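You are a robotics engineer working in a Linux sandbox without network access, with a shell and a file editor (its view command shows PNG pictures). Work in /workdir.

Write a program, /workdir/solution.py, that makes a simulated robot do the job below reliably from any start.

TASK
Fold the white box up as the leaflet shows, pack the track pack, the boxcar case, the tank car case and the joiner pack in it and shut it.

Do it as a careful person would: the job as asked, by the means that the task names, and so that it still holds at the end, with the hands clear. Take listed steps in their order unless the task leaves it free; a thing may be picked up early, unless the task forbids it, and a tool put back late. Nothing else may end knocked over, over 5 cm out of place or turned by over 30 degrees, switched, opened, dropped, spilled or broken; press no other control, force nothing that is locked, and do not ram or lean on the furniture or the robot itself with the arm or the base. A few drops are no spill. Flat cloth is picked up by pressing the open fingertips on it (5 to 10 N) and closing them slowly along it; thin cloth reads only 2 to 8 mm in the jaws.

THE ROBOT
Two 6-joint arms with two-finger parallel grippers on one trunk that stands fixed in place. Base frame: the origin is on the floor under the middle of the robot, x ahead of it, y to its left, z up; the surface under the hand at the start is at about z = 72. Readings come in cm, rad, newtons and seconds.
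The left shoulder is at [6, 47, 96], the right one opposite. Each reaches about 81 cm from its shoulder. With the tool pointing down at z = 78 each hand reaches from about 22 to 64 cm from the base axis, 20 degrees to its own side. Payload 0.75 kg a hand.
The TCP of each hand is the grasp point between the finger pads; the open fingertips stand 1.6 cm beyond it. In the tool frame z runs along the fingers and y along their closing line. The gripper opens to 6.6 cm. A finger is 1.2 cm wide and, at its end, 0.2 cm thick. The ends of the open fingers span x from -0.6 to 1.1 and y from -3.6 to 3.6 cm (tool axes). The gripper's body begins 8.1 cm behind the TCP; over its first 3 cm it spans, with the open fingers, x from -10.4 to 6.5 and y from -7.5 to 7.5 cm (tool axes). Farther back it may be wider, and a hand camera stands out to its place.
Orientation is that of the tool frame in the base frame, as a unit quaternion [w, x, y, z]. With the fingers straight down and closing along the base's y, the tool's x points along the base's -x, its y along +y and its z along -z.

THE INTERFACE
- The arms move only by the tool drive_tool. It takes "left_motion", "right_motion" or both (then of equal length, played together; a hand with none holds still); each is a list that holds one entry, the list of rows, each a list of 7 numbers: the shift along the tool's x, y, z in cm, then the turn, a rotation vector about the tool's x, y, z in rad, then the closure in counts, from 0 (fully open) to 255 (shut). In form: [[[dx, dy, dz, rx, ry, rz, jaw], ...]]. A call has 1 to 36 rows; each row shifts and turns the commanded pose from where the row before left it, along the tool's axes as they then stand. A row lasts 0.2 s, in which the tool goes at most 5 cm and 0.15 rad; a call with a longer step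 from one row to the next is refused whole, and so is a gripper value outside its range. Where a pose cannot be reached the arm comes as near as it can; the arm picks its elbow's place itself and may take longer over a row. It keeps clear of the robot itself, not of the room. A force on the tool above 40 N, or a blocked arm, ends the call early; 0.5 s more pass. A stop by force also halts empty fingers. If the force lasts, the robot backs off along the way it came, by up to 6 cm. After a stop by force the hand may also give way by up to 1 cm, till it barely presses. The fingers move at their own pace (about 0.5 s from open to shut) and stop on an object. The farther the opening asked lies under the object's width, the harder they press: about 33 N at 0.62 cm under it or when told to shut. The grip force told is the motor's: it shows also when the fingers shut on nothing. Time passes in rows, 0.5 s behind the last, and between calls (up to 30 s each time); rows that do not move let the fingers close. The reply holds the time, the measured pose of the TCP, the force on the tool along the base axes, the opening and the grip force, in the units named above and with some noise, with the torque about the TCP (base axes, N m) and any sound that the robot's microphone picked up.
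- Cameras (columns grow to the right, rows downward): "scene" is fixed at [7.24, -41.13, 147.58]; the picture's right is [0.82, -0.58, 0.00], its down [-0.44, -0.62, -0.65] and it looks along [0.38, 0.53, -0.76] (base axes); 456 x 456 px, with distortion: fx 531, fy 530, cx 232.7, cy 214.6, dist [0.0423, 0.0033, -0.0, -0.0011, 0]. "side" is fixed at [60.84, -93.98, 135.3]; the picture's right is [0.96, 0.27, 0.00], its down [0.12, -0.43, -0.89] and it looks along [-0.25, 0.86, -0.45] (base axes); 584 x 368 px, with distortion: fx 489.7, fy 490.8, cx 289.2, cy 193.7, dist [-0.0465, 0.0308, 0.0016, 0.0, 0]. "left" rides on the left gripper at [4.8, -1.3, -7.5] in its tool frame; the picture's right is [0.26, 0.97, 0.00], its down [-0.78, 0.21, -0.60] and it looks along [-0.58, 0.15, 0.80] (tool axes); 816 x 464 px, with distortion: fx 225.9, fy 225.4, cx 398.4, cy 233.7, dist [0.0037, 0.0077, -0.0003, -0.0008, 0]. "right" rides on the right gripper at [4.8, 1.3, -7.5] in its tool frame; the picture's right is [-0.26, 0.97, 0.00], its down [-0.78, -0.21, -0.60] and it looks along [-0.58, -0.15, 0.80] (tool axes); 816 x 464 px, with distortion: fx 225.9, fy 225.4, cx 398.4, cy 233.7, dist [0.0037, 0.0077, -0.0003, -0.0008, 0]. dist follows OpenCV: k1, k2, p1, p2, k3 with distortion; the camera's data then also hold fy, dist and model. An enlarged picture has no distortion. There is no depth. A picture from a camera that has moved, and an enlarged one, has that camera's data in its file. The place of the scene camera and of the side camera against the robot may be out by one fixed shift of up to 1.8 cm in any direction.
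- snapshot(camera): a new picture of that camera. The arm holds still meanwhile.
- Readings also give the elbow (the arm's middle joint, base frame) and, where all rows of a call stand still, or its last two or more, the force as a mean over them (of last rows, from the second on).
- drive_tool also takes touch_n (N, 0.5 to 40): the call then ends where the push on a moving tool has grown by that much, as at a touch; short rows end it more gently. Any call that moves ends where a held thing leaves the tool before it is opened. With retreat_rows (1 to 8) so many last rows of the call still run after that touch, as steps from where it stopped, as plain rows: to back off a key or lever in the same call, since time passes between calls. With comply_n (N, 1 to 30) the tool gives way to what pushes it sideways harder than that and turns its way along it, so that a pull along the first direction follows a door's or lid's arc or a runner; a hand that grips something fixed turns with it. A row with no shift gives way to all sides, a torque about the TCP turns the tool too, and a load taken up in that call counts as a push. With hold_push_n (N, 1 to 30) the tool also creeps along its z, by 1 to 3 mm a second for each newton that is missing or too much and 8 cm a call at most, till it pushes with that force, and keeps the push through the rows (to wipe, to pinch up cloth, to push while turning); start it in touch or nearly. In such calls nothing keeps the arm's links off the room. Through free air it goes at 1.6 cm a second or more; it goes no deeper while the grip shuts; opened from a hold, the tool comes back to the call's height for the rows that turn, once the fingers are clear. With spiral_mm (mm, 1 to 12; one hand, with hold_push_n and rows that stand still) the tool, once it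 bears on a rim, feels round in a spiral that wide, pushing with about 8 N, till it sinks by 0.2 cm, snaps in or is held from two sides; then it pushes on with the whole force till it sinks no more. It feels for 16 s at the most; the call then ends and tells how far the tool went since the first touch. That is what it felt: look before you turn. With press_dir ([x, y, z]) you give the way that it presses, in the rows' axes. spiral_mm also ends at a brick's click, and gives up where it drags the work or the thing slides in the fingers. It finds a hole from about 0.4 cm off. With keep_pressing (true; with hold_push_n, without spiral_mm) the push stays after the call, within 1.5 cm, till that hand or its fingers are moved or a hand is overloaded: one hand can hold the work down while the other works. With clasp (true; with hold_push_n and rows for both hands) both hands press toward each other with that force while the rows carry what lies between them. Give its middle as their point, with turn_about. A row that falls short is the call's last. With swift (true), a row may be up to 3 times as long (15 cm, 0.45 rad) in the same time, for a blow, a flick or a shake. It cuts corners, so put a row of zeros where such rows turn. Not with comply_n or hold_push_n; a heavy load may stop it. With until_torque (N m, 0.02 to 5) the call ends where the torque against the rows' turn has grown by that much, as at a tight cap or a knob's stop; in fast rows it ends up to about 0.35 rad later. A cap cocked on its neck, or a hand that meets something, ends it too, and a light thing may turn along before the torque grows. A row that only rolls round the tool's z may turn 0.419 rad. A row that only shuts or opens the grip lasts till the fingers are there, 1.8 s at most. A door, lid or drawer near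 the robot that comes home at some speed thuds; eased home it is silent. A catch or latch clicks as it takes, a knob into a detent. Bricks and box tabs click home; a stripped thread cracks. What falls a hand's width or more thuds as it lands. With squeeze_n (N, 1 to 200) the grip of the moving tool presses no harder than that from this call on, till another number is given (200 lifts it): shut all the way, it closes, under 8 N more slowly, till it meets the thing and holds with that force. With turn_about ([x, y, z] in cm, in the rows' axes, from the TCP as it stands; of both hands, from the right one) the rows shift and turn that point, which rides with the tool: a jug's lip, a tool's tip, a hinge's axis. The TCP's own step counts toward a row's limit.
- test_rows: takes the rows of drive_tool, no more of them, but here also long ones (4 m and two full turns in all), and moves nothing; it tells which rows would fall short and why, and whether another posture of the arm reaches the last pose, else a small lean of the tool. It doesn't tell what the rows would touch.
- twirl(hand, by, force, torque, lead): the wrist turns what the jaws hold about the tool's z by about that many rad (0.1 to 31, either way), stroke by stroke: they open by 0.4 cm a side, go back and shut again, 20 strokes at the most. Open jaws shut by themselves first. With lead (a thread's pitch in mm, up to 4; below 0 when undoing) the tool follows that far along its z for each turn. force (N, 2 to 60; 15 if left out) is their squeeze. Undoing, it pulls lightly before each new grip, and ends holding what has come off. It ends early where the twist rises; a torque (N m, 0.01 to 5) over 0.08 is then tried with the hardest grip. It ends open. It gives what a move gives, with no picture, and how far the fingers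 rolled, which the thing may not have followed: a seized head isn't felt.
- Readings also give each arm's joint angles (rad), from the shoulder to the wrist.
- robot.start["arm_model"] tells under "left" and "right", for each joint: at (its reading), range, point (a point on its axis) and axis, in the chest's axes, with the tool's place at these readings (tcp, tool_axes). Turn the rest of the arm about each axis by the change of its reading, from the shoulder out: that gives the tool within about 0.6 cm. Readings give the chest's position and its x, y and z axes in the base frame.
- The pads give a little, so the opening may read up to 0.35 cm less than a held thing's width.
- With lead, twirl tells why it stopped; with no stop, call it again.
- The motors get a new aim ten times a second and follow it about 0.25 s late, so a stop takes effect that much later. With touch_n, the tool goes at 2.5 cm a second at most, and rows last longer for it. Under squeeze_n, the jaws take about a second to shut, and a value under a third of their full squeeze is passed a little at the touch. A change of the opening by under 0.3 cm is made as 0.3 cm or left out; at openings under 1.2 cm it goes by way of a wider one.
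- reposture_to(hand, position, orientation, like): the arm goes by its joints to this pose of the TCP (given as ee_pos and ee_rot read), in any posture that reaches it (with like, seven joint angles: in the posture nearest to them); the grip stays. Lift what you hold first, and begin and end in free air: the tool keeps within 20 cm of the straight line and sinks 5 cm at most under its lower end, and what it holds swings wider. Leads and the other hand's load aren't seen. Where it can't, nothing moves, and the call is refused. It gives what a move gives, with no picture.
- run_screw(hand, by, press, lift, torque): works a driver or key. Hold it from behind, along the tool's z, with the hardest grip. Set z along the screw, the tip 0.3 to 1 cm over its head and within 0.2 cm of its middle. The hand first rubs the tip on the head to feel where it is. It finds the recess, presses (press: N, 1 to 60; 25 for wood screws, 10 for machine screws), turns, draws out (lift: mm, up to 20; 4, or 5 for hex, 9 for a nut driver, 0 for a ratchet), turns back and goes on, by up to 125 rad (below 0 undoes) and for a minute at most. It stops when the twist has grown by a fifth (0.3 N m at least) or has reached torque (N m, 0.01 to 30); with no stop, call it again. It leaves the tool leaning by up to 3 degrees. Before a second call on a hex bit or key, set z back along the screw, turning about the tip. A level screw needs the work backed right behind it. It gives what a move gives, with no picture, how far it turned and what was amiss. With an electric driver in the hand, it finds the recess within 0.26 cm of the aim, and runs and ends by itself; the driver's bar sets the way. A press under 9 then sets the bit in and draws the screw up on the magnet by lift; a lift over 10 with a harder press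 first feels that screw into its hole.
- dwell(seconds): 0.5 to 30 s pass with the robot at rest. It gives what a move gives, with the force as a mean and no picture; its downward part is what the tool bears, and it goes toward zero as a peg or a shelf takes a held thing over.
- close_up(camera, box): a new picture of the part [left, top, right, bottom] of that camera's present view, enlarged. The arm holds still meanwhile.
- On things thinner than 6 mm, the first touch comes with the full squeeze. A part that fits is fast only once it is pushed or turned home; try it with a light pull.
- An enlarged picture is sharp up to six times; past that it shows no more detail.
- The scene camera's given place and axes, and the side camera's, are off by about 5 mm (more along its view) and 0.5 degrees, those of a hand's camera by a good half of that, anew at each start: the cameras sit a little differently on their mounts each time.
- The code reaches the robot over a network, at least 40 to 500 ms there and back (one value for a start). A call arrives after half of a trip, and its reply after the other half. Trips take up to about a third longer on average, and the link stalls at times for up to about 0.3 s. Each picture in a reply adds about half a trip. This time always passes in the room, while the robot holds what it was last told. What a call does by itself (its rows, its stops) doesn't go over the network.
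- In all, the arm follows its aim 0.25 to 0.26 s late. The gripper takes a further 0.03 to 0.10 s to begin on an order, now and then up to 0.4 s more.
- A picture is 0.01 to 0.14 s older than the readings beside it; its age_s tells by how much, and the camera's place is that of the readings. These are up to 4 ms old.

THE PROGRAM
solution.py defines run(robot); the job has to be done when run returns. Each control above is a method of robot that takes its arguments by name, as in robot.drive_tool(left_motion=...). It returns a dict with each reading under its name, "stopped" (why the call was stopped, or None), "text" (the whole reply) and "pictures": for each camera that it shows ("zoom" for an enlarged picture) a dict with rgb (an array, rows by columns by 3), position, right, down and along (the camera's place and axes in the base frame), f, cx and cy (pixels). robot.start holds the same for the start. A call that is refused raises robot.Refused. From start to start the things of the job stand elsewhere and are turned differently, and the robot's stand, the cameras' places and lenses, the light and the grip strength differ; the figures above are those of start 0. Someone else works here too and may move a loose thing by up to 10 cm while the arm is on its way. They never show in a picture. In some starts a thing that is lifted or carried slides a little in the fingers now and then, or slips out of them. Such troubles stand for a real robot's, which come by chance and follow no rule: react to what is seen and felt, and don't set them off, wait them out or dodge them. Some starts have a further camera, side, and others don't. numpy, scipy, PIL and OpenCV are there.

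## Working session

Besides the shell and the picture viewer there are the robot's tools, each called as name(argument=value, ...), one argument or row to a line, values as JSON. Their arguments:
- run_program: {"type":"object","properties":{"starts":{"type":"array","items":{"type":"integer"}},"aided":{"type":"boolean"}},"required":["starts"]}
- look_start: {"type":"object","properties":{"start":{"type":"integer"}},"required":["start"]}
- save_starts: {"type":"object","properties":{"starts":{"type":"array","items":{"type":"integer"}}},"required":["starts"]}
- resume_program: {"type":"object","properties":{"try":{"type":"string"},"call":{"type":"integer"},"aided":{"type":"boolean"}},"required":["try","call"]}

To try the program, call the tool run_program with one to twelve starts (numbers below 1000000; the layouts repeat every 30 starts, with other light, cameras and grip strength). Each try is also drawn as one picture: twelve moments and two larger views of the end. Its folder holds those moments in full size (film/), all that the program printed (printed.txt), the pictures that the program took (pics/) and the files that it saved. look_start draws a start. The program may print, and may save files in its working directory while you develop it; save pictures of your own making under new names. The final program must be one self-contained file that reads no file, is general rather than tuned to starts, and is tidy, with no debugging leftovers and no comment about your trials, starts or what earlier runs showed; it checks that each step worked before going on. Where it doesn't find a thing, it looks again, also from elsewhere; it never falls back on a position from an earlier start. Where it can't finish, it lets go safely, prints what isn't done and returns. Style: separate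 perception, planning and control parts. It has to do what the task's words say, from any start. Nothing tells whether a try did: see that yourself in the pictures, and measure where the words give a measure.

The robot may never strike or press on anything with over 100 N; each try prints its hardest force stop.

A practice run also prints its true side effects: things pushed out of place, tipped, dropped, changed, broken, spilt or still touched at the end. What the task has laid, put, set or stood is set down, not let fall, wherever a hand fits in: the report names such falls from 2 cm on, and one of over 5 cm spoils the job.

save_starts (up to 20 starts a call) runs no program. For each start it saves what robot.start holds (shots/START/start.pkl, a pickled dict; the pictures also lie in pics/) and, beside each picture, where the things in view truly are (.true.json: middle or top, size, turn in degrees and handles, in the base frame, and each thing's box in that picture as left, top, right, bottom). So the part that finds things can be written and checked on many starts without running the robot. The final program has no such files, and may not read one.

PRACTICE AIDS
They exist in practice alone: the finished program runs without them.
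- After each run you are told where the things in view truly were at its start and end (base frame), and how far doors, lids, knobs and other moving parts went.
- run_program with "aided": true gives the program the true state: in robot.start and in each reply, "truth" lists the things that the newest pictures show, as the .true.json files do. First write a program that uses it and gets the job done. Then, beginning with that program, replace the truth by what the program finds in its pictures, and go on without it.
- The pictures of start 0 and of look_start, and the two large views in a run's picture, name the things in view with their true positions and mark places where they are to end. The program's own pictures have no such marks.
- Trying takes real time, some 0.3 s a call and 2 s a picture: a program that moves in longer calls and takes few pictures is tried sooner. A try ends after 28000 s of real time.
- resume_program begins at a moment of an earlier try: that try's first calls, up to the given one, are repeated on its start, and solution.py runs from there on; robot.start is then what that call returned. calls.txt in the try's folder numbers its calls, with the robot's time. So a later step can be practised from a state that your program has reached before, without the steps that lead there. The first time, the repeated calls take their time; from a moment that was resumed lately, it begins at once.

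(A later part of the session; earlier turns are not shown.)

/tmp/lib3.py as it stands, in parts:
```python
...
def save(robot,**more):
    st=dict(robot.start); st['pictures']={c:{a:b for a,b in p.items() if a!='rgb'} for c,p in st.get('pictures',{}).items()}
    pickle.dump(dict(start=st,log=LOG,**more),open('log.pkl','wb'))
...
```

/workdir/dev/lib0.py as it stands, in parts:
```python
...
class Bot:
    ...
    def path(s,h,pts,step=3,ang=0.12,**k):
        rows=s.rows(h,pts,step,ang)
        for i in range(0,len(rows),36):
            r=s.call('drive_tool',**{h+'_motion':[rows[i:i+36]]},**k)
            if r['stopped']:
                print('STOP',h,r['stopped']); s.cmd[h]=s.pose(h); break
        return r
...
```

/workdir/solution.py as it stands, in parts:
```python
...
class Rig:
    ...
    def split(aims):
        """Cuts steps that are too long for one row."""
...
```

run_program(
  starts=[156,136,133,141,134,149,131,144,142,120],
)

```text
start 156: the program ran to its end; ended at 2619 s after 1051 calls; force stops 0; side effects: none; picture: runs/074_start156/film.png
truly, at the start (base frame, cm): white box middle [32.6, 26.6, 72.1], turned 33.0 degrees; track pack middle [41.1, -11.0, 73.5], turned 133.0 degrees; white box inside top [32.5, 26.7, 72.2], turned 33.0 degrees; boxcar case middle [51.8, -1.9, 73.6], turned 134.0 degrees; tank car case middle [46.5, -6.4, 73.6], turned 126.0 degrees; joiner pack middle [35.8, -15.5, 73.6], turned 124.0 degrees; packing board middle [43.8, -8.7, 72.3], turned 130.0 degrees; white box front wall middle [38.6, 17.3, 72.1], turned to -0.0 degrees (shut 90.0, open 0.0); white box wall top middle [40.2, 15.0, 72.1], turned to -0.0 degrees (shut 90.0, open 0.0); white box left front ear middle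 [28.9, 10.9, 72.1], turned to -0.0 degrees (shut 90.0, open 0.0); white box inner wall middle [41.7, 12.6, 72.1], turned to -0.0 degrees (shut 90.0, open 0.0); white box right side middle [42.4, 33.0, 72.1], turned to -0.0 degrees (shut 90.0, open 0.0); white box right front ear middle [48.4, 23.6, 72.1], turned to -0.0 degrees (shut 90.0, open 0.0); white box left side middle [22.8, 20.2, 72.1], turned to 0.0 degrees (shut 90.0, open 0.0); white box back wall middle [26.5, 35.9, 72.1], turned to -0.0 degrees (shut 90.0, open 0.0); white box right back ear middle [36.4, 42.2, 72.1], turned to 0.0 degrees (shut 90.0, open 0.0)
truly, at the end (base frame, cm): white box middle [33.4, 10.1, 72.1], turned 3.0 degrees; track pack middle [28.0, 10.1, 73.1], turned 91.0 degrees; white box inside top [33.4, 10.2, 72.2], turned 3.0 degrees; boxcar case middle [31.8, 9.2, 73.2], turned -92.0 degrees; joiner pack middle [36.7, 16.1, 73.2], turned -178.0 degrees; white box back wall middle [33.1, 18.7, 74.7], turned to 87.8 degrees (shut 90.0, open 0.0); white box left back ear middle [26.7, 18.0, 74.7], turned to 89.7 degrees (shut 90.0, open 0.0); white box right back ear middle [39.4, 18.6, 74.7], turned to 89.7 degrees (shut 90.0, open 0.0); packing board middle [43.8, -8.7, 72.3], turned 130.0 degrees; white box lid middle [33.4, 10.7, 77.0], turned to 94.3 degrees (shut 90.0, open 0.0); swap meet box leaflet middle [66.6, 31.7, 85.3], turned -78.0 degrees; white box wall top middle [33.8, 1.9, 77.3], turned to 87.7 degrees (shut 90.0, open 0.0); white box left lid wing middle [24.9, 10.0, 74.9], turned to 95.8 degrees (shut 90.0, open 0.0); white box left side middle [24.3, 9.7, 74.7], turned to 89.5 degrees (shut 90.0, open 0.0)
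truly, parts that move: white box front wall turns from 90 (shut) to 0 (open) degrees: -0 at the start, -4.6 to 90.5 on the way, 89.5 at the end; white box wall top turns from 90 (shut) to 0 (open) degrees: -0 at the start, -0.3 to 102 on the way, 87.7 at the end; white box left front ear turns from 90 (shut) to 0 (open) degrees: -0 at the start, -36.8 to 157.8 on the way, 89.6 at the end; white box inner wall turns from 90 (shut) to 0 (open) degrees: -0 at the start, -0.2 to 106.3 on the way, 91.5 at the end; white box right side turns from 90 (shut) to 0 (open) degrees: -0 at the start, -0 to 148.7 on the way, 89.5 at the end; white box right front ear turns from 90 (shut) to 0 (open) degrees: -0 at the start, -27.2 to 156.8 on the way, 89.6 at the end; white box left side turns from 90 (shut) to 0 (open) degrees: 0 at the start, 0 to 153.3 on the way, 89.5 at the end; white box back wall turns from 90 (shut) to 0 (open) degrees: -0 at the start, -1.6 to 90.5 on the way, 87.8 at the end
Trying to pack the box: the track pack is not in the jaws
The box is folded, packed and shut.

start 136: the program ran to its end; ended at 2713 s after 1070 calls; force stops 0; side effects: none; picture: runs/074_start136/film.png
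truly, at the start (base frame, cm): white box middle [47.1, 30.4, 72.1], turned -1.0 degrees; track pack middle [55.5, -6.2, 73.5], turned -88.0 degrees; white box inside top [47.1, 30.6, 72.2], turned -1.0 degrees; boxcar case middle [41.5, -6.3, 73.6], turned -87.0 degrees; tank car case middle [48.5, -6.3, 73.6], turned -94.0 degrees; joiner pack middle [62.5, -6.2, 73.6], turned -96.0 degrees; white box left front ear middle [35.2, 19.6, 72.1], turned to -0.0 degrees (shut 90.0, open 0.0); white box left side middle [35.4, 30.7, 72.1], turned to 0.0 degrees (shut 90.0, open 0.0); white box front wall middle [46.8, 19.4, 72.1], turned to -0.0 degrees (shut 90.0, open 0.0); white box wall top middle [46.8, 16.5, 72.1], turned to -0.0 degrees (shut 90.0, open 0.0); white box inner wall middle [46.7, 13.7, 72.1], turned to -0.0 degrees (shut 90.0, open 0.0); white box left back ear middle [35.7, 41.7, 72.1], turned to 0.0 degrees (shut 90.0, open 0.0); white box back wall middle [47.3, 41.5, 72.1], turned to -0.0 degrees (shut 90.0, open 0.0); white box right front ear middle [58.5, 19.0, 72.1], turned to -0.0 degrees (shut 90.0, open 0.0); white box right side middle [58.8, 30.2, 72.1], turned to 0.0 degrees (shut 90.0, open 0.0); white box left lid wing middle [36.8, 52.8, 72.1], turned to 0.0 degrees (shut 90.0, open 0.0)
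truly, at the end (base frame, cm): white box middle [37.9, 10.5, 72.1], turned 5.0 degrees; track pack middle [32.8, 10.2, 73.1], turned -82.0 degrees; white box inside top [37.9, 10.6, 72.2], turned 5.0 degrees; boxcar case middle [36.5, 8.6, 73.2], turned -82.0 degrees; tank car case middle [42.1, 8.7, 73.2], turned 100.0 degrees; white box left back ear middle [31.0, 18.2, 74.7], turned to 89.5 degrees (shut 90.0, open 0.0); white box back wall middle [37.2, 19.0, 74.7], turned to 87.8 degrees (shut 90.0, open 0.0); white box right back ear middle [43.6, 19.2, 74.7], turned to 89.6 degrees (shut 90.0, open 0.0); white box lid middle [37.9, 11.0, 77.0], turned to 94.3 degrees (shut 90.0, open 0.0); white box left lid wing middle [29.5, 10.1, 74.9], turned to 98.2 degrees (shut 90.0, open 0.0); packing board middle [52.2, -9.3, 72.3], turned -82.0 degrees; white box left side middle [28.9, 9.8, 74.7], turned to 90.3 degrees (shut 90.0, open 0.0); white box wall top middle [38.6, 2.3, 77.3], turned to 87.2 degrees (shut 90.0, open 0.0); white box left front ear middle [32.4, 1.8, 74.7], turned to 89.6 degrees (shut 90.0, open 0.0)
truly, parts that move: white box left front ear turns from 90 (shut) to 0 (open) degrees: -0 at the start, -64.6 to 156.6 on the way, 89.6 at the end; white box left side turns from 90 (shut) to 0 (open) degrees: 0 at the start, 0 to 158.9 on the way, 90.3 at the end; white box front wall turns from 90 (shut) to 0 (open) degrees: -0 at the start, -1.8 to 90.5 on the way, 89.5 at the end; white box wall top turns from 90 (shut) to 0 (open) degrees: -0 at the start, -0.2 to 102.2 on the way, 87.2 at the end; white box inner wall turns from 90 (shut) to 0 (open) degrees: -0 at the start, -0.1 to 106.5 on the way, 92 at the end; white box left back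 ear turns from 90 (shut) to 0 (open) degrees: 0 at the start, -64.5 to 156.2 on the way, 89.5 at the end; white box back wall turns from 90 (shut) to 0 (open) degrees: -0 at the start, -1.4 to 90.5 on the way, 87.8 at the end; white box right front ear turns from 90 (shut) to 0 (open) degrees: -0 at the start, -28 to 156.1 on the way, 89.6 at the end
The box is folded, packed and shut.

start 133: the program ran to its end; ended at 3278 s after 1323 calls; force stops 0; side effects: none; picture: runs/074_start133/film.png
truly, at the start (base frame, cm): white box middle [48.8, 28.7, 72.1], turned -4.0 degrees; track pack middle [48.5, -7.9, 73.5], turned 70.0 degrees; white box inside top [48.8, 28.8, 72.2], turned -4.0 degrees; boxcar case middle [61.4, -13.3, 73.6], turned 71.0 degrees; tank car case middle [54.9, -10.6, 73.6], turned 64.0 degrees; joiner pack middle [42.0, -5.3, 73.6], turned 62.0 degrees; white box left front ear middle [36.4, 18.4, 72.1], turned to -0.0 degrees (shut 90.0, open 0.0); white box front wall middle [48.0, 17.6, 72.1], turned to -0.0 degrees (shut 90.0, open 0.0); white box wall top middle [47.8, 14.8, 72.1], turned to -0.0 degrees (shut 90.0, open 0.0); white box left side middle [37.1, 29.5, 72.1], turned to -0.0 degrees (shut 90.0, open 0.0); white box inner wall middle [47.6, 12.0, 72.1], turned to 0.0 degrees (shut 90.0, open 0.0); packing board middle [51.7, -9.3, 72.3], turned 68.0 degrees; white box left back ear middle [38.0, 40.4, 72.1], turned to 0.0 degrees (shut 90.0, open 0.0); white box right front ear middle [59.7, 16.7, 72.1], turned to -0.0 degrees (shut 90.0, open 0.0); white box back wall middle [49.6, 39.7, 72.1], turned to -0.0 degrees (shut 90.0, open 0.0); white box right side middle [60.5, 27.8, 72.1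], turned to -0.0 degrees (shut 90.0, open 0.0)
truly, at the end (base frame, cm): white box middle [39.9, 13.3, 72.1], turned 17.0 degrees; track pack middle [35.4, 11.0, 73.1], turned -72.0 degrees; white box inside top [39.9, 13.4, 72.2], turned 17.0 degrees; boxcar case middle [39.9, 10.1, 73.2], turned 111.0 degrees; tank car case middle [45.2, 11.8, 73.2], turned 107.0 degrees; joiner pack middle [40.8, 17.5, 73.2], turned 16.0 degrees; white box back wall middle [37.4, 21.4, 74.7], turned to 89.9 degrees (shut 90.0, open 0.0); white box left back ear middle [31.4, 19.3, 74.7], turned to 89.6 degrees (shut 90.0, open 0.0); white box right back ear middle [43.5, 23.0, 74.7], turned to 89.6 degrees (shut 90.0, open 0.0); white box lid middle [39.8, 13.6, 77.0], turned to 92.3 degrees (shut 90.0, open 0.0); packing board middle [51.7, -9.3, 72.3], turned 68.0 degrees; white box left lid wing middle [31.8, 10.8, 74.9], turned to 97.2 degrees (shut 90.0, open 0.0); white box left side middle [31.2, 10.6, 74.7], turned to 89.4 degrees (shut 90.0, open 0.0); white box right lid wing middle [47.9, 15.8, 74.9], turned to 99.2 degrees (shut 90.0, open 0.0)
truly, parts that move: white box left front ear turns from 90 (shut) to 0 (open) degrees: -0 at the start, -22.7 to 157.4 on the way, 89.6 at the end; white box front wall turns from 90 (shut) to 0 (open) degrees: -0 at the start, -1 to 90.5 on the way, 89.5 at the end; white box wall top turns from 90 (shut) to 0 (open) degrees: -0 at the start, -0.3 to 102.1 on the way, 89.5 at the end; white box left side turns from 90 (shut) to 0 (open) degrees: -0 at the start, -0 to 147.2 on the way, 89.4 at the end; white box inner wall turns from 90 (shut) to 0 (open) degrees: 0 at the start, 0 to 97.6 on the way, 89.7 at the end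; white box left back ear turns from 90 (shut) to 0 (open) degrees: 0 at the start, -22.7 to 153.3 on the way, 89.6 at the end; white box right front ear turns from 90 (shut) to 0 (open) degrees: -0 at the start, -25.6 to 154 on the way, 89.6 at the end; white box back wall turns from 90 (shut) to 0 (open) degrees: -0 at the start, -1.7 to 90.5 on the way, 89.9 at the end
Trying to make room: no hand can reach the board
Trying to make room: no hand can reach the board
Trying to make room: no hand can reach the board
Trying to pack the box: the box is no longer where it was
Trying to pack the box: the box is no longer where it was
Trying to pack the box: the box is no longer where it was
Trying to pack the box: the box is no longer where it was
Trying to pack the box: the box is no longer where it was
Trying to pack the box: the box is no longer where it was
The box is folded, packed and shut.

start 141: the program ran to its end; ended at 2557 s after 1023 calls; force stops 0; side effects: none; picture: runs/074_start141/film.png
truly, at the start (base frame, cm): white box middle [45.4, 22.8, 72.1], turned -23.0 degrees; track pack middle [45.6, -8.9, 73.5], turned 118.0 degrees; white box inside top [45.5, 22.9, 72.2], turned -23.0 degrees; boxcar case middle [58.2, -2.8, 73.6], turned 119.0 degrees; tank car case middle [51.9, -5.9, 73.6], turned 112.0 degrees; joiner pack middle [39.4, -12.0, 73.6], turned 110.0 degrees; packing board middle [48.8, -7.4, 72.3], turned 116.0 degrees; white box left front ear middle [30.3, 17.1, 72.1], turned to -0.0 degrees (shut 90.0, open 0.0); white box front wall middle [41.1, 12.6, 72.1], turned to -0.0 degrees (shut 90.0, open 0.0); white box wall top middle [40.0, 10.0, 72.1], turned to -0.0 degrees (shut 90.0, open 0.0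); white box inner wall middle [38.9, 7.4, 72.1], turned to -0.0 degrees (shut 90.0, open 0.0); white box left side middle [34.7, 27.4, 72.1], turned to 0.0 degrees (shut 90.0, open 0.0); white box right front ear middle [51.8, 8.0, 72.1], turned to -0.0 degrees (shut 90.0, open 0.0); white box left back ear middle [39.0, 37.5, 72.1], turned to 0.0 degrees (shut 90.0, open 0.0); white box right side middle [56.2, 18.2, 72.1], turned to 0.0 degrees (shut 90.0, open 0.0); white box back wall middle [49.8, 33.0, 72.1], turned to -0.0 degrees (shut 90.0, open 0.0)
truly, at the end (base frame, cm): white box middle [37.5, 9.3, 72.1], turned 8.0 degrees; track pack middle [32.3, 8.5, 73.1], turned 97.0 degrees; white box inside top [37.5, 9.4, 72.2], turned 8.0 degrees; boxcar case middle [37.3, 7.4, 73.2], turned 98.0 degrees; tank car case middle [43.4, 8.3, 73.2], turned -79.0 degrees; joiner pack middle [39.3, 14.5, 73.2], turned 8.0 degrees; white box back wall middle [36.4, 17.8, 74.7], turned to 87.9 degrees (shut 90.0, open 0.0); white box left back ear middle [30.2, 16.6, 74.7], turned to 90.3 degrees (shut 90.0, open 0.0); white box right back ear middle [42.7, 18.2, 74.7], turned to 91.1 degrees (shut 90.0, open 0.0); white box lid middle [37.5, 9.8, 77.1], turned to 93.5 degrees (shut 90.0, open 0.0); packing board middle [49.0, -7.7, 72.3], turned 115.0 degrees; white box left front ear middle [32.5, 0.3, 74.7], turned to 89.6 degrees (shut 90.0, open 0.0); white box wall top middle [38.6, 1.1, 77.3], turned to 87.3 degrees (shut 90.0, open 0.0)
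truly, parts that move: white box left front ear turns from 90 (shut) to 0 (open) degrees: -0 at the start, -21.9 to 157.6 on the way, 89.6 at the end; white box front wall turns from 90 (shut) to 0 (open) degrees: -0 at the start, -1.1 to 90.5 on the way, 89.5 at the end; white box wall top turns from 90 (shut) to 0 (open) degrees: -0 at the start, -0.3 to 102.7 on the way, 87.3 at the end; white box inner wall turns from 90 (shut) to 0 (open) degrees: -0 at the start, -0 to 105.9 on the way, 91.9 at the end; white box left side turns from 90 (shut) to 0 (open) degrees: 0 at the start, 0 to 146.8 on the way, 89.5 at the end; white box right front ear turns from 90 (shut) to 0 (open) degrees: -0 at the start, -43.3 to 154.2 on the way, 89.6 at the end; white box left back ear turns from 90 (shut) to 0 (open) degrees: 0 at the start, -21.9 to 154.7 on the way, 90.3 at the end; white box right side turns from 90 (shut) to 0 (open) degrees: 0 at the start, 0 to 152.7 on the way, 89.5 at the end
The box is folded, packed and shut.

start 134: the program ran to its end; ended at 2770 s after 1079 calls; force stops 1, the hardest at 40 N; side effects: none; picture: runs/074_start134/film.png
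truly, at the start (base frame, cm): white box middle [31.1, 34.9, 72.1], turned -16.0 degrees; track pack middle [41.6, -2.2, 73.5], turned 73.0 degrees; white box inside top [31.2, 35.0, 72.2], turned -16.0 degrees; boxcar case middle [54.9, -6.8, 73.6], turned 74.0 degrees; tank car case middle [48.2, -4.5, 73.6], turned 67.0 degrees; joiner pack middle [35.0, 0.1, 73.6], turned 65.0 degrees; white box front wall middle [28.1, 24.2, 72.1], turned to -0.0 degrees (shut 90.0, open 0.0); white box right front ear middle [39.3, 21.0, 72.1], turned to -0.0 degrees (shut 90.0, open 0.0); white box right side middle [42.4, 31.7, 72.1], turned to 0.0 degrees (shut 90.0, open 0.0); white box wall top middle [27.4, 21.5, 72.1], turned to -0.0 degrees (shut 90.0, open 0.0); white box inner wall middle [26.6, 18.8, 72.1], turned to -0.0 degrees (shut 90.0, open 0.0); packing board middle [44.9, -3.4, 72.3], turned 71.0 degrees; white box left front ear middle [16.9, 27.3, 72.1], turned to -0.0 degrees (shut 90.0, open 0.0); white box back wall middle [34.1, 45.6, 72.1], turned to -0.0 degrees (shut 90.0, open 0.0); white box right back ear middle [45.4, 42.3, 72.1], turned to 0.0 degrees (shut 90.0, open 0.0); white box left side middle [19.9, 38.1, 72.1], turned to -0.0 degrees (shut 90.0, open 0.0)
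truly, at the end (base frame, cm): white box middle [33.1, 13.6, 72.1], turned -7.0 degrees; track pack middle [27.6, 13.9, 73.1], turned -98.0 degrees; white box inside top [33.1, 13.7, 72.2], turned -7.0 degrees; boxcar case middle [31.1, 12.7, 73.2], turned 81.0 degrees; tank car case middle [36.7, 11.6, 73.2], turned 81.0 degrees; joiner pack middle [37.4, 18.1, 73.2], turned 174.0 degrees; white box left back ear middle [27.7, 22.5, 74.7], turned to 90.4 degrees (shut 90.0, open 0.0); white box back wall middle [34.0, 22.1, 74.7], turned to 89.1 degrees (shut 90.0, open 0.0); white box right back ear middle [40.3, 21.0, 74.7], turned to 90.4 degrees (shut 90.0, open 0.0); white box lid middle [33.1, 14.1, 77.0], turned to 93.1 degrees (shut 90.0, open 0.0); white box left lid wing middle [24.6, 14.7, 74.9], turned to 95.9 degrees (shut 90.0, open 0.0); white box left side middle [24.0, 14.7, 74.7], turned to 89.4 degrees (shut 90.0, open 0.0); swap meet box leaflet middle [65.4, 37.9, 85.3], turned -87.0 degrees; packing board middle [44.7, -6.3, 72.3], turned 73.0 degrees; white box right lid wing middle [41.6, 12.8, 74.9], turned to 95.0 degrees (shut 90.0, open 0.0); white box right side middle [42.1, 12.6, 74.7], turned to 89.4 degrees (shut 90.0, open 0.0)
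truly, parts that move: white box front wall turns from 90 (shut) to 0 (open) degrees: -0 at the start, -3.3 to 90.5 on the way, 89.5 at the end; white box right front ear turns from 90 (shut) to 0 (open) degrees: -0 at the start, -24.1 to 156.1 on the way, 89.6 at the end; white box right side turns from 90 (shut) to 0 (open) degrees: 0 at the start, 0 to 147 on the way, 89.4 at the end; white box wall top turns from 90 (shut) to 0 (open) degrees: -0 at the start, -0.2 to 102.1 on the way, 87.8 at the end; white box inner wall turns from 90 (shut) to 0 (open) degrees: -0 at the start, -0.1 to 103.1 on the way, 91.4 at the end; white box left front ear turns from 90 (shut) to 0 (open) degrees: -0 at the start, -39.8 to 156 on the way, 89.6 at the end; white box back wall turns from 90 (shut) to 0 (open) degrees: -0 at the start, -1.1 to 90.5 on the way, 89.1 at the end; white box right back ear turns from 90 (shut) to 0 (open) degrees: 0 at the start, -24.1 to 156.5 on the way, 90.4 at the end
Trying to make room: the board did not give way
Trying to raise the left side wall: stopped in row 6 (left hand): the force on the tool passed its limit at 40 N (the readings are from after the stop); the commanded pose is now the measured one
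The box is folded, packed and shut.

start 149: the program ran to its end; ended at 2384 s after 1009 calls; force stops 0; side effects: none; picture: runs/074_start149/film.png
truly, at the start (base frame, cm): white box middle [42.8, 32.2, 72.1], turned 0.0 degrees; track pack middle [39.5, -4.2, 73.5], turned 49.0 degrees; white box inside top [42.8, 32.3, 72.2], turned 0.0 degrees; boxcar case middle [49.7, -13.7, 73.6], turned 50.0 degrees; tank car case middle [44.6, -8.9, 73.6], turned 43.0 degrees; joiner pack middle [34.4, 0.6, 73.6], turned 41.0 degrees; white box front wall middle [42.7, 21.1, 72.1], turned to -0.0 degrees (shut 90.0, open 0.0); white box wall top middle [42.7, 18.3, 72.1], turned to -0.0 degrees (shut 90.0, open 0.0); white box inner wall middle [42.7, 15.5, 72.1], turned to 0.0 degrees (shut 90.0, open 0.0); packing board middle [42.1, -6.6, 72.3], turned 47.0 degrees; white box right front ear middle [54.4, 21.0, 72.1], turned to -0.0 degrees (shut 90.0, open 0.0); white box left front ear middle [31.1, 21.2, 72.1], turned to -0.0 degrees (shut 90.0, open 0.0); white box right side middle [54.5, 32.1, 72.1], turned to -0.0 degrees (shut 90.0, open 0.0); white box left side middle [31.1, 32.3, 72.1], turned to -0.0 degrees (shut 90.0, open 0.0); white box back wall middle [42.9, 43.3, 72.1], turned to -0.0 degrees (shut 90.0, open 0.0); white box right back ear middle [54.6, 43.1, 72.1], turned to 0.0 degrees (shut 90.0, open 0.0)
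truly, at the end (base frame, cm): white box middle [30.1, 14.5, 72.1], turned -6.0 degrees; track pack middle [24.8, 15.2, 73.1], turned -95.0 degrees; white box inside top [30.1, 14.6, 72.2], turned -6.0 degrees; boxcar case middle [28.5, 13.1, 73.2], turned 89.0 degrees; tank car case middle [33.6, 12.0, 73.2], turned -90.0 degrees; joiner pack middle [34.4, 19.0, 73.2], turned 174.0 degrees; white box back wall middle [30.9, 23.0, 74.7], turned to 87.8 degrees (shut 90.0, open 0.0); white box left back ear middle [24.6, 23.4, 74.7], turned to 89.5 degrees (shut 90.0, open 0.0); white box right back ear middle [37.2, 22.1, 74.7], turned to 89.6 degrees (shut 90.0, open 0.0); white box lid middle [30.1, 15.1, 77.2], turned to 93.0 degrees (shut 90.0, open 0.0); packing board middle [40.7, -9.4, 72.3], turned 53.0 degrees; white box left lid wing middle [21.7, 15.6, 75.1], turned to 98.7 degrees (shut 90.0, open 0.0); white box left side middle [21.0, 15.4, 74.7], turned to 89.5 degrees (shut 90.0, open 0.0); white box right lid wing middle [38.4, 13.9, 75.2], turned to 99.9 degrees (shut 90.0, open 0.0); white box right side middle [39.1, 13.6, 74.7], turned to 89.6 degrees (shut 90.0, open 0.0)
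truly, parts that move: white box front wall turns from 90 (shut) to 0 (open) degrees: -0 at the start, -5 to 90.6 on the way, 89.5 at the end; white box wall top turns from 90 (shut) to 0 (open) degrees: -0 at the start, -0.2 to 102.2 on the way, 89.9 at the end; white box inner wall turns from 90 (shut) to 0 (open) degrees: 0 at the start, 0 to 94.9 on the way, 89.3 at the end; white box right front ear turns from 90 (shut) to 0 (open) degrees: -0 at the start, -27.7 to 156.3 on the way, 89.6 at the end; white box left front ear turns from 90 (shut) to 0 (open) degrees: -0 at the start, -41.6 to 156.9 on the way, 89.6 at the end; white box right side turns from 90 (shut) to 0 (open) degrees: -0 at the start, -0 to 149.5 on the way, 89.6 at the end; white box left side turns from 90 (shut) to 0 (open) degrees: -0 at the start, -0 to 155 on the way, 89.5 at the end; white box back wall turns from 90 (shut) to 0 (open) degrees: -0 at the start, -2.1 to 90.5 on the way, 87.8 at the end
The box is folded, packed and shut.

start 131: the program ran to its end; ended at 2956 s after 1076 calls; force stops 0; side effects: none; picture: runs/074_start131/film.png
truly, at the start (base frame, cm): white box middle [37.3, 34.9, 72.1], turned 32.0 degrees; track pack middle [37.2, -4.4, 73.5], turned 117.0 degrees; white box inside top [37.2, 35.0, 72.2], turned 32.0 degrees; boxcar case middle [49.9, 1.6, 73.6], turned 118.0 degrees; tank car case middle [43.6, -1.4, 73.6], turned 111.0 degrees; joiner pack middle [30.9, -7.4, 73.6], turned 109.0 degrees; white box front wall middle [43.2, 25.6, 72.1], turned to -0.0 degrees (shut 90.0, open 0.0); white box left side middle [27.4, 28.7, 72.1], turned to 0.0 degrees (shut 90.0, open 0.0); white box wall top middle [44.7,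 23.2, 72.1], turned to -0.0 degrees (shut 90.0, open 0.0); packing board middle [40.4, -2.9, 72.3], turned 115.0 degrees; white box right side middle [47.2, 41.2, 72.1], turned to -0.0 degrees (shut 90.0, open 0.0); white box back wall middle [31.4, 44.3, 72.1], turned to -0.0 degrees (shut 90.0, open 0.0); white box left front ear middle [33.4, 19.3, 72.1], turned to -0.0 degrees (shut 90.0, open 0.0); white box inner wall middle [46.2, 20.8, 72.1], turned to 0.0 degrees (shut 90.0, open 0.0); white box right front ear middle [53.1, 31.7, 72.1], turned to -0.0 degrees (shut 90.0, open 0.0); white box left back ear middle [21.6, 38.0, 72.1], turned to 0.0 degrees (shut 90.0, open 0.0)
truly, at the end (base frame, cm): white box middle [32.8, 10.9, 72.1], turned 9.0 degrees; track pack middle [27.9, 9.9, 73.1], turned 99.0 degrees; white box inside top [32.8, 11.0, 72.2], turned 9.0 degrees; boxcar case middle [31.7, 9.2, 73.2], turned -83.0 degrees; tank car case middle [37.2, 9.9, 73.2], turned 96.0 degrees; joiner pack middle [34.7, 16.4, 73.2], turned 8.0 degrees; white box back wall middle [31.4, 19.3, 74.7], turned to 87.8 degrees (shut 90.0, open 0.0); white box right back ear middle [37.7, 20.0, 74.7], turned to 89.6 degrees (shut 90.0, open 0.0); white box lid middle [32.7, 11.4, 77.0], turned to 94.3 degrees (shut 90.0, open 0.0); swap meet box leaflet middle [67.1, 40.5, 85.3], turned -87.0 degrees; packing board middle [42.0, -4.8, 72.3], turned 114.0 degrees; white box right lid wing middle [41.1, 12.5, 74.9], turned to 98.3 degrees (shut 90.0, open 0.0); white box right side middle [41.8, 12.4, 74.7], turned to 89.5 degrees (shut 90.0, open 0.0); white box left lid wing middle [24.5, 9.8, 74.9], turned to 99.3 degrees (shut 90.0, open 0.0); white box wall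 top middle [34.1, 2.7, 77.3], turned to 88.5 degrees (shut 90.0, open 0.0); white box left front ear middle [28.0, 1.7, 74.7], turned to 89.6 degrees (shut 90.0, open 0.0)
truly, parts that move: white box front wall turns from 90 (shut) to 0 (open) degrees: -0 at the start, -3.2 to 90.5 on the way, 89.5 at the end; white box left side turns from 90 (shut) to 0 (open) degrees: 0 at the start, 0 to 153.6 on the way, 89.5 at the end; white box wall top turns from 90 (shut) to 0 (open) degrees: -0 at the start, -0.2 to 102.2 on the way, 88.5 at the end; white box right side turns from 90 (shut) to 0 (open) degrees: -0 at the start, -0 to 157.3 on the way, 89.5 at the end; white box back wall turns from 90 (shut) to 0 (open) degrees: -0 at the start, -1.7 to 90.5 on the way, 87.8 at the end; white box left front ear turns from 90 (shut) to 0 (open) degrees: -0 at the start, -47.4 to 156.8 on the way, 89.6 at the end; white box inner wall turns from 90 (shut) to 0 (open) degrees: 0 at the start, -0.1 to 104.2 on the way, 90.7 at the end; white box right front ear turns from 90 (shut) to 0 (open) degrees: -0 at the start, -58 to 159.6 on the way, 89.6 at the end
The box is folded, packed and shut.

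start 144: the program ran to its end; ended at 2579 s after 987 calls; force stops 0; side effects: none; picture: runs/074_start144/film.png
truly, at the start (base frame, cm): white box middle [42.0, 7.1, 72.1], turned 14.0 degrees; track pack middle [50.9, -25.9, 73.5], turned 99.0 degrees; white box inside top [42.0, 7.2, 72.2], turned 14.0 degrees; boxcar case middle [64.8, -24.1, 73.6], turned 100.0 degrees; tank car case middle [57.9, -25.0, 73.6], turned 93.0 degrees; joiner pack middle [44.0, -26.9, 73.6], turned 91.0 degrees; white box left side middle [30.6, 4.4, 72.1], turned to 0.0 degrees (shut 90.0, open 0.0); white box left front ear middle [33.2, -6.5, 72.1], turned to -0.0 degrees (shut 90.0, open 0.0); packing board middle [54.4, -25.5, 72.3], turned 97.0 degrees; white box front wall middle [44.6, -3.7, 72.1], turned to -0.0 degrees (shut 90.0, open 0.0); white box wall top middle [45.2, -6.4, 72.1], turned to -0.0 degrees (shut 90.0, open 0.0); white box left back ear middle [28.1, 15.1, 72.1], turned to 0.0 degrees (shut 90.0, open 0.0); white box inner wall middle [45.9, -9.1, 72.1], turned to -0.0 degrees (shut 90.0, open 0.0); white box back wall middle [39.4, 17.9, 72.1], turned to -0.0 degrees (shut 90.0, open 0.0); white box right side middle [53.4, 9.8, 72.1], turned to 0.0 degrees (shut 90.0, open 0.0); white box right front ear middle [55.9, -1.0, 72.1], turned to -0.0 degrees (shut 90.0, open 0.0)
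truly, at the end (base frame, cm): white box middle [41.3, 1.7, 72.1], turned -3.0 degrees; track pack middle [35.7, 1.9, 73.1], turned 85.0 degrees; white box inside top [41.3, 1.8, 72.2], turned -3.0 degrees; boxcar case middle [39.2, 0.0, 73.2], turned 84.0 degrees; tank car case middle [44.8, -0.3, 73.2], turned 82.0 degrees; joiner pack middle [45.0, 6.7, 73.2], turned -8.0 degrees; white box wall top middle [40.8, -6.5, 77.3], turned to 88.3 degrees (shut 90.0, open 0.0); packing board middle [54.4, -25.5, 72.3], turned 97.0 degrees; white box left front ear middle [34.6, -6.2, 74.7], turned to 89.6 degrees (shut 90.0, open 0.0); white box front wall middle [40.8, -6.8, 74.7], turned to 89.5 degrees (shut 90.0, open 0.0); white box inner wall middle [40.8, -6.2, 74.8], turned to 90.9 degrees (shut 90.0, open 0.0); white box lid flap middle [40.9, -5.9, 74.5], turned to 86.3 degrees (shut 90.0, open 0.0); white box right front ear middle [47.0, -6.8, 74.7], turned to 89.6 degrees (shut 90.0, open 0.0); white box left back ear middle [35.3, 10.3, 74.7], turned to 90.0 degrees (shut 90.0, open 0.0)
truly, parts that move: white box left side turns from 90 (shut) to 0 (open) degrees: 0 at the start, 0 to 149.8 on the way, 89.5 at the end; white box left front ear turns from 90 (shut) to 0 (open) degrees: -0 at the start, -27.7 to 158.2 on the way, 89.6 at the end; white box front wall turns from 90 (shut) to 0 (open) degrees: -0 at the start, -2.4 to 90.5 on the way, 89.5 at the end; white box wall top turns from 90 (shut) to 0 (open) degrees: -0 at the start, -0.2 to 101.8 on the way, 88.3 at the end; white box left back ear turns from 90 (shut) to 0 (open) degrees: 0 at the start, -27.7 to 158.2 on the way, 90 at the end; white box inner wall turns from 90 (shut) to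 0 (open) degrees: -0 at the start, -0.1 to 98.3 on the way, 90.9 at the end; white box back wall turns from 90 (shut) to 0 (open) degrees: -0 at the start, -2 to 90.5 on the way, 88.5 at the end; white box right side turns from 90 (shut) to 0 (open) degrees: 0 at the start, 0 to 150.3 on the way, 89.5 at the end
Trying to pack the box: the tank car case is not in the jaws
The box is folded, packed and shut.

start 142: the program ran to its end; ended at 2646 s after 1009 calls; force stops 0; side effects: none; picture: runs/074_start142/film.png
truly, at the start (base frame, cm): white box middle [48.7, 25.7, 72.1], turned 20.0 degrees; track pack middle [55.2, -9.5, 73.5], turned -106.0 degrees; white box inside top [48.7, 25.8, 72.2], turned 20.0 degrees; boxcar case middle [41.9, -5.1, 73.6], turned -105.0 degrees; tank car case middle [48.5, -7.3, 73.6], turned -112.0 degrees; joiner pack middle [61.8, -11.7, 73.6], turned -114.0 degrees; white box left side middle [37.7, 21.6, 72.1], turned to 0.0 degrees (shut 90.0, open 0.0); white box left front ear middle [41.7, 11.2, 72.1], turned to -0.0 degrees (shut 90.0, open 0.0); white box left back ear middle [33.9, 31.9, 72.1], turned to 0.0 degrees (shut 90.0, open 0.0); white box front wall middle [52.6, 15.3, 72.1], turned to -0.0 degrees (shut 90.0, open 0.0); white box back wall middle [44.9, 36.0, 72.1], turned to -0.0 degrees (shut 90.0, open 0.0); white box wall top middle [53.6, 12.6, 72.1], turned to 0.0 degrees (shut 90.0, open 0.0); white box inner wall middle [54.6, 10.0, 72.1], turned to 0.0 degrees (shut 90.0, open 0.0); white box left lid wing middle [30.9, 42.6, 72.1], turned to 0.0 degrees (shut 90.0, open 0.0); packing board middle [51.8, -8.4, 72.3], turned -108.0 degrees; white box right side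 middle [59.7, 29.8, 72.1], turned to -0.0 degrees (shut 90.0, open 0.0)
truly, at the end (base frame, cm): white box middle [37.9, 10.8, 72.1], turned 1.0 degrees; track pack middle [32.8, 10.1, 73.1], turned -86.0 degrees; white box inside top [37.9, 11.0, 72.2], turned 1.0 degrees; boxcar case middle [36.5, 8.8, 73.2], turned -85.0 degrees; tank car case middle [42.1, 8.9, 73.2], turned -85.0 degrees; joiner pack middle [40.1, 16.3, 73.2], turned 1.0 degrees; white box left back ear middle [31.4, 19.0, 74.7], turned to 90.0 degrees (shut 90.0, open 0.0); white box back wall middle [37.7, 19.4, 74.7], turned to 88.1 degrees (shut 90.0, open 0.0); white box right back ear middle [44.1, 19.2, 74.7], turned to 90.0 degrees (shut 90.0, open 0.0); white box lid middle [37.9, 11.4, 77.0], turned to 94.0 degrees (shut 90.0, open 0.0); white box left lid wing middle [29.4, 10.9, 74.9], turned to 98.8 degrees (shut 90.0, open 0.0); packing board middle [51.2, -11.2, 72.3], turned -101.0 degrees; white box left side middle [28.8, 10.7, 74.7], turned to 89.5 degrees (shut 90.0, open 0.0)
truly, parts that move: white box left side turns from 90 (shut) to 0 (open) degrees: 0 at the start, 0 to 149.2 on the way, 89.5 at the end; white box left front ear turns from 90 (shut) to 0 (open) degrees: -0 at the start, -33.9 to 157.2 on the way, 89.6 at the end; white box left back ear turns from 90 (shut) to 0 (open) degrees: 0 at the start, -33.8 to 154.3 on the way, 90 at the end; white box front wall turns from 90 (shut) to 0 (open) degrees: -0 at the start, -1.3 to 90.5 on the way, 89.5 at the end; white box back wall turns from 90 (shut) to 0 (open) degrees: -0 at the start, -1.4 to 90.5 on the way, 88.1 at the end; white box wall top turns from 90 (shut) to 0 (open) degrees: 0 at the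 start, -0.2 to 101.9 on the way, 89.1 at the end; white box inner wall turns from 90 (shut) to 0 (open) degrees: 0 at the start, -0.1 to 98 on the way, 90.1 at the end; white box left lid wing turns from 90 (shut) to 0 (open) degrees: 0 at the start, 0 to 167.3 on the way, 98.8 at the end
The box is folded, packed and shut.

start 120: the program ran to its end; ended at 2229 s after 921 calls; force stops 0; side effects: none; picture: runs/074_start120/film.png
truly, at the start (base frame, cm): white box middle [40.9, 17.2, 72.1], turned -7.0 degrees; track pack middle [47.3, -13.9, 73.5], turned -94.0 degrees; white box inside top [40.9, 17.3, 72.2], turned -7.0 degrees; boxcar case middle [33.3, -12.4, 73.6], turned -93.0 degrees; tank car case middle [40.3, -13.2, 73.6], turned -100.0 degrees; joiner pack middle [54.2, -14.7, 73.6], turned -102.0 degrees; packing board middle [43.8, -13.5, 72.3], turned -96.0 degrees; white box left side middle [29.2, 18.6, 72.1], turned to 0.0 degrees (shut 90.0, open 0.0); white box back wall middle [42.2, 28.1, 72.1], turned to -0.0 degrees (shut 90.0, open 0.0); white box front wall middle [39.5, 6.2, 72.1], turned to -0.0 degrees (shut 90.0, open 0.0); white box left back ear middle [30.6, 29.5, 72.1], turned to 0.0 degrees (shut 90.0, open 0.0); white box left front ear middle [27.9, 7.5, 72.1], turned to -0.0 degrees (shut 90.0, open 0.0); white box wall top middle [39.2, 3.3, 72.1], turned to -0.0 degrees (shut 90.0, open 0.0); white box right side middle [52.5, 15.8, 72.1], turned to 0.0 degrees (shut 90.0, open 0.0); white box inner wall middle [38.9, 0.6, 72.1], turned to -0.0 degrees (shut 90.0, open 0.0); white box right back ear middle [53.8, 26.7, 72.1], turned to 0.0 degrees (shut 90.0, open 0.0)
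truly, at the end (base frame, cm): white box middle [35.7, 5.8, 72.1], turned -4.0 degrees; track pack middle [30.8, 5.9, 73.1], turned -93.0 degrees; white box inside top [35.7, 5.9, 72.2], turned -4.0 degrees; boxcar case middle [34.7, 4.1, 73.2], turned -100.0 degrees; tank car case middle [40.0, 3.7, 73.2], turned -97.0 degrees; joiner pack middle [38.7, 10.8, 73.2], turned -4.0 degrees; packing board middle [43.8, -13.5, 72.3], turned -96.0 degrees; white box wall top middle [35.1, -2.4, 77.3], turned to 87.1 degrees (shut 90.0, open 0.0); white box left back ear middle [29.9, 14.4, 74.7], turned to 90.2 degrees (shut 90.0, open 0.0); white box back wall middle [36.2, 14.3, 74.7], turned to 88.2 degrees (shut 90.0, open 0.0); white box front wall middle [35.1, -2.7, 74.7], turned to 89.5 degrees (shut 90.0, open 0.0); white box left front ear middle [28.9, -2.0, 74.7], turned to 89.6 degrees (shut 90.0, open 0.0); white box inner wall middle [35.1, -2.2, 74.8], turned to 92.1 degrees (shut 90.0, open 0.0); white box lid flap middle [35.1, -1.8, 74.5], turned to 86.1 degrees (shut 90.0, open 0.0); white box right front ear middle [41.3, -2.9, 74.7], turned to 89.6 degrees (shut 90.0, open 0.0); white box right back ear middle [42.5, 13.5, 74.7], turned to 90.2 degrees (shut 90.0, open 0.0)
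truly, parts that move: white box left side turns from 90 (shut) to 0 (open) degrees: 0 at the start, 0 to 148.3 on the way, 89.5 at the end; white box back wall turns from 90 (shut) to 0 (open) degrees: -0 at the start, -1.7 to 90.5 on the way, 88.2 at the end; white box front wall turns from 90 (shut) to 0 (open) degrees: -0 at the start, -3.6 to 90.5 on the way, 89.5 at the end; white box left back ear turns from 90 (shut) to 0 (open) degrees: 0 at the start, -26.1 to 155.7 on the way, 90.2 at the end; white box left front ear turns from 90 (shut) to 0 (open) degrees: -0 at the start, -26.2 to 158 on the way, 89.6 at the end; white box wall top turns from 90 (shut) to 0 (open) degrees: -0 at the start, -0.2 to 102.4 on the way, 87.1 at the end; white box right side turns from 90 (shut) to 0 (open) degrees: 0 at the start, 0 to 161.6 on the way, 89.5 at the end; white box inner wall turns from 90 (shut) to 0 (open) degrees: -0 at the start, -0.1 to 105.9 on the way, 92.1 at the end
The box is folded, packed and shut.
```

```bash
cd /workdir; cmp solution.py dev/solution_074.py && echo same; python3 - <<'EOF'
from PIL import Image, ImageDraw
import glob,os,re
for tag,ns in (('a',[156,136,133,141,134]),('b',[149,131,144,142,120])):
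    o=Image.new('RGB',(3*560,5*318))
    for i,n in enumerate(ns):
        fs=sorted(glob.glob(f'runs/074_start{n}/pics/*.png'),key=lambda f:int(os.path.basename(f).split('_')[0]))
        for j,f in enumerate(fs[-5:-2]):
            im=Image.open(f).convert('RGB').resize((560,318),Image.LANCZOS); ImageDraw.Draw(im).text((4,4),f'{n} {os.path.basename(f)}',fill=(255,255,0)); o.paste(im,(560*j,318*i))
    o.save(f'pics/end074{tag}.png')
EOF
ls runs/074_start156 runs/074_start156/film
```

```text
same
runs/074_start156:
calls.txt
film
film.png
pics
printed.txt
solution.py

runs/074_start156/film:
00_0s.png
01_61s.png
02_133s.png
03_242s.png
04_384s.png
05_611s.png
06_950s.png
07_1180s.png
08_1461s.png
09_1806s.png
10_2234s.png
11_2619s.png
```

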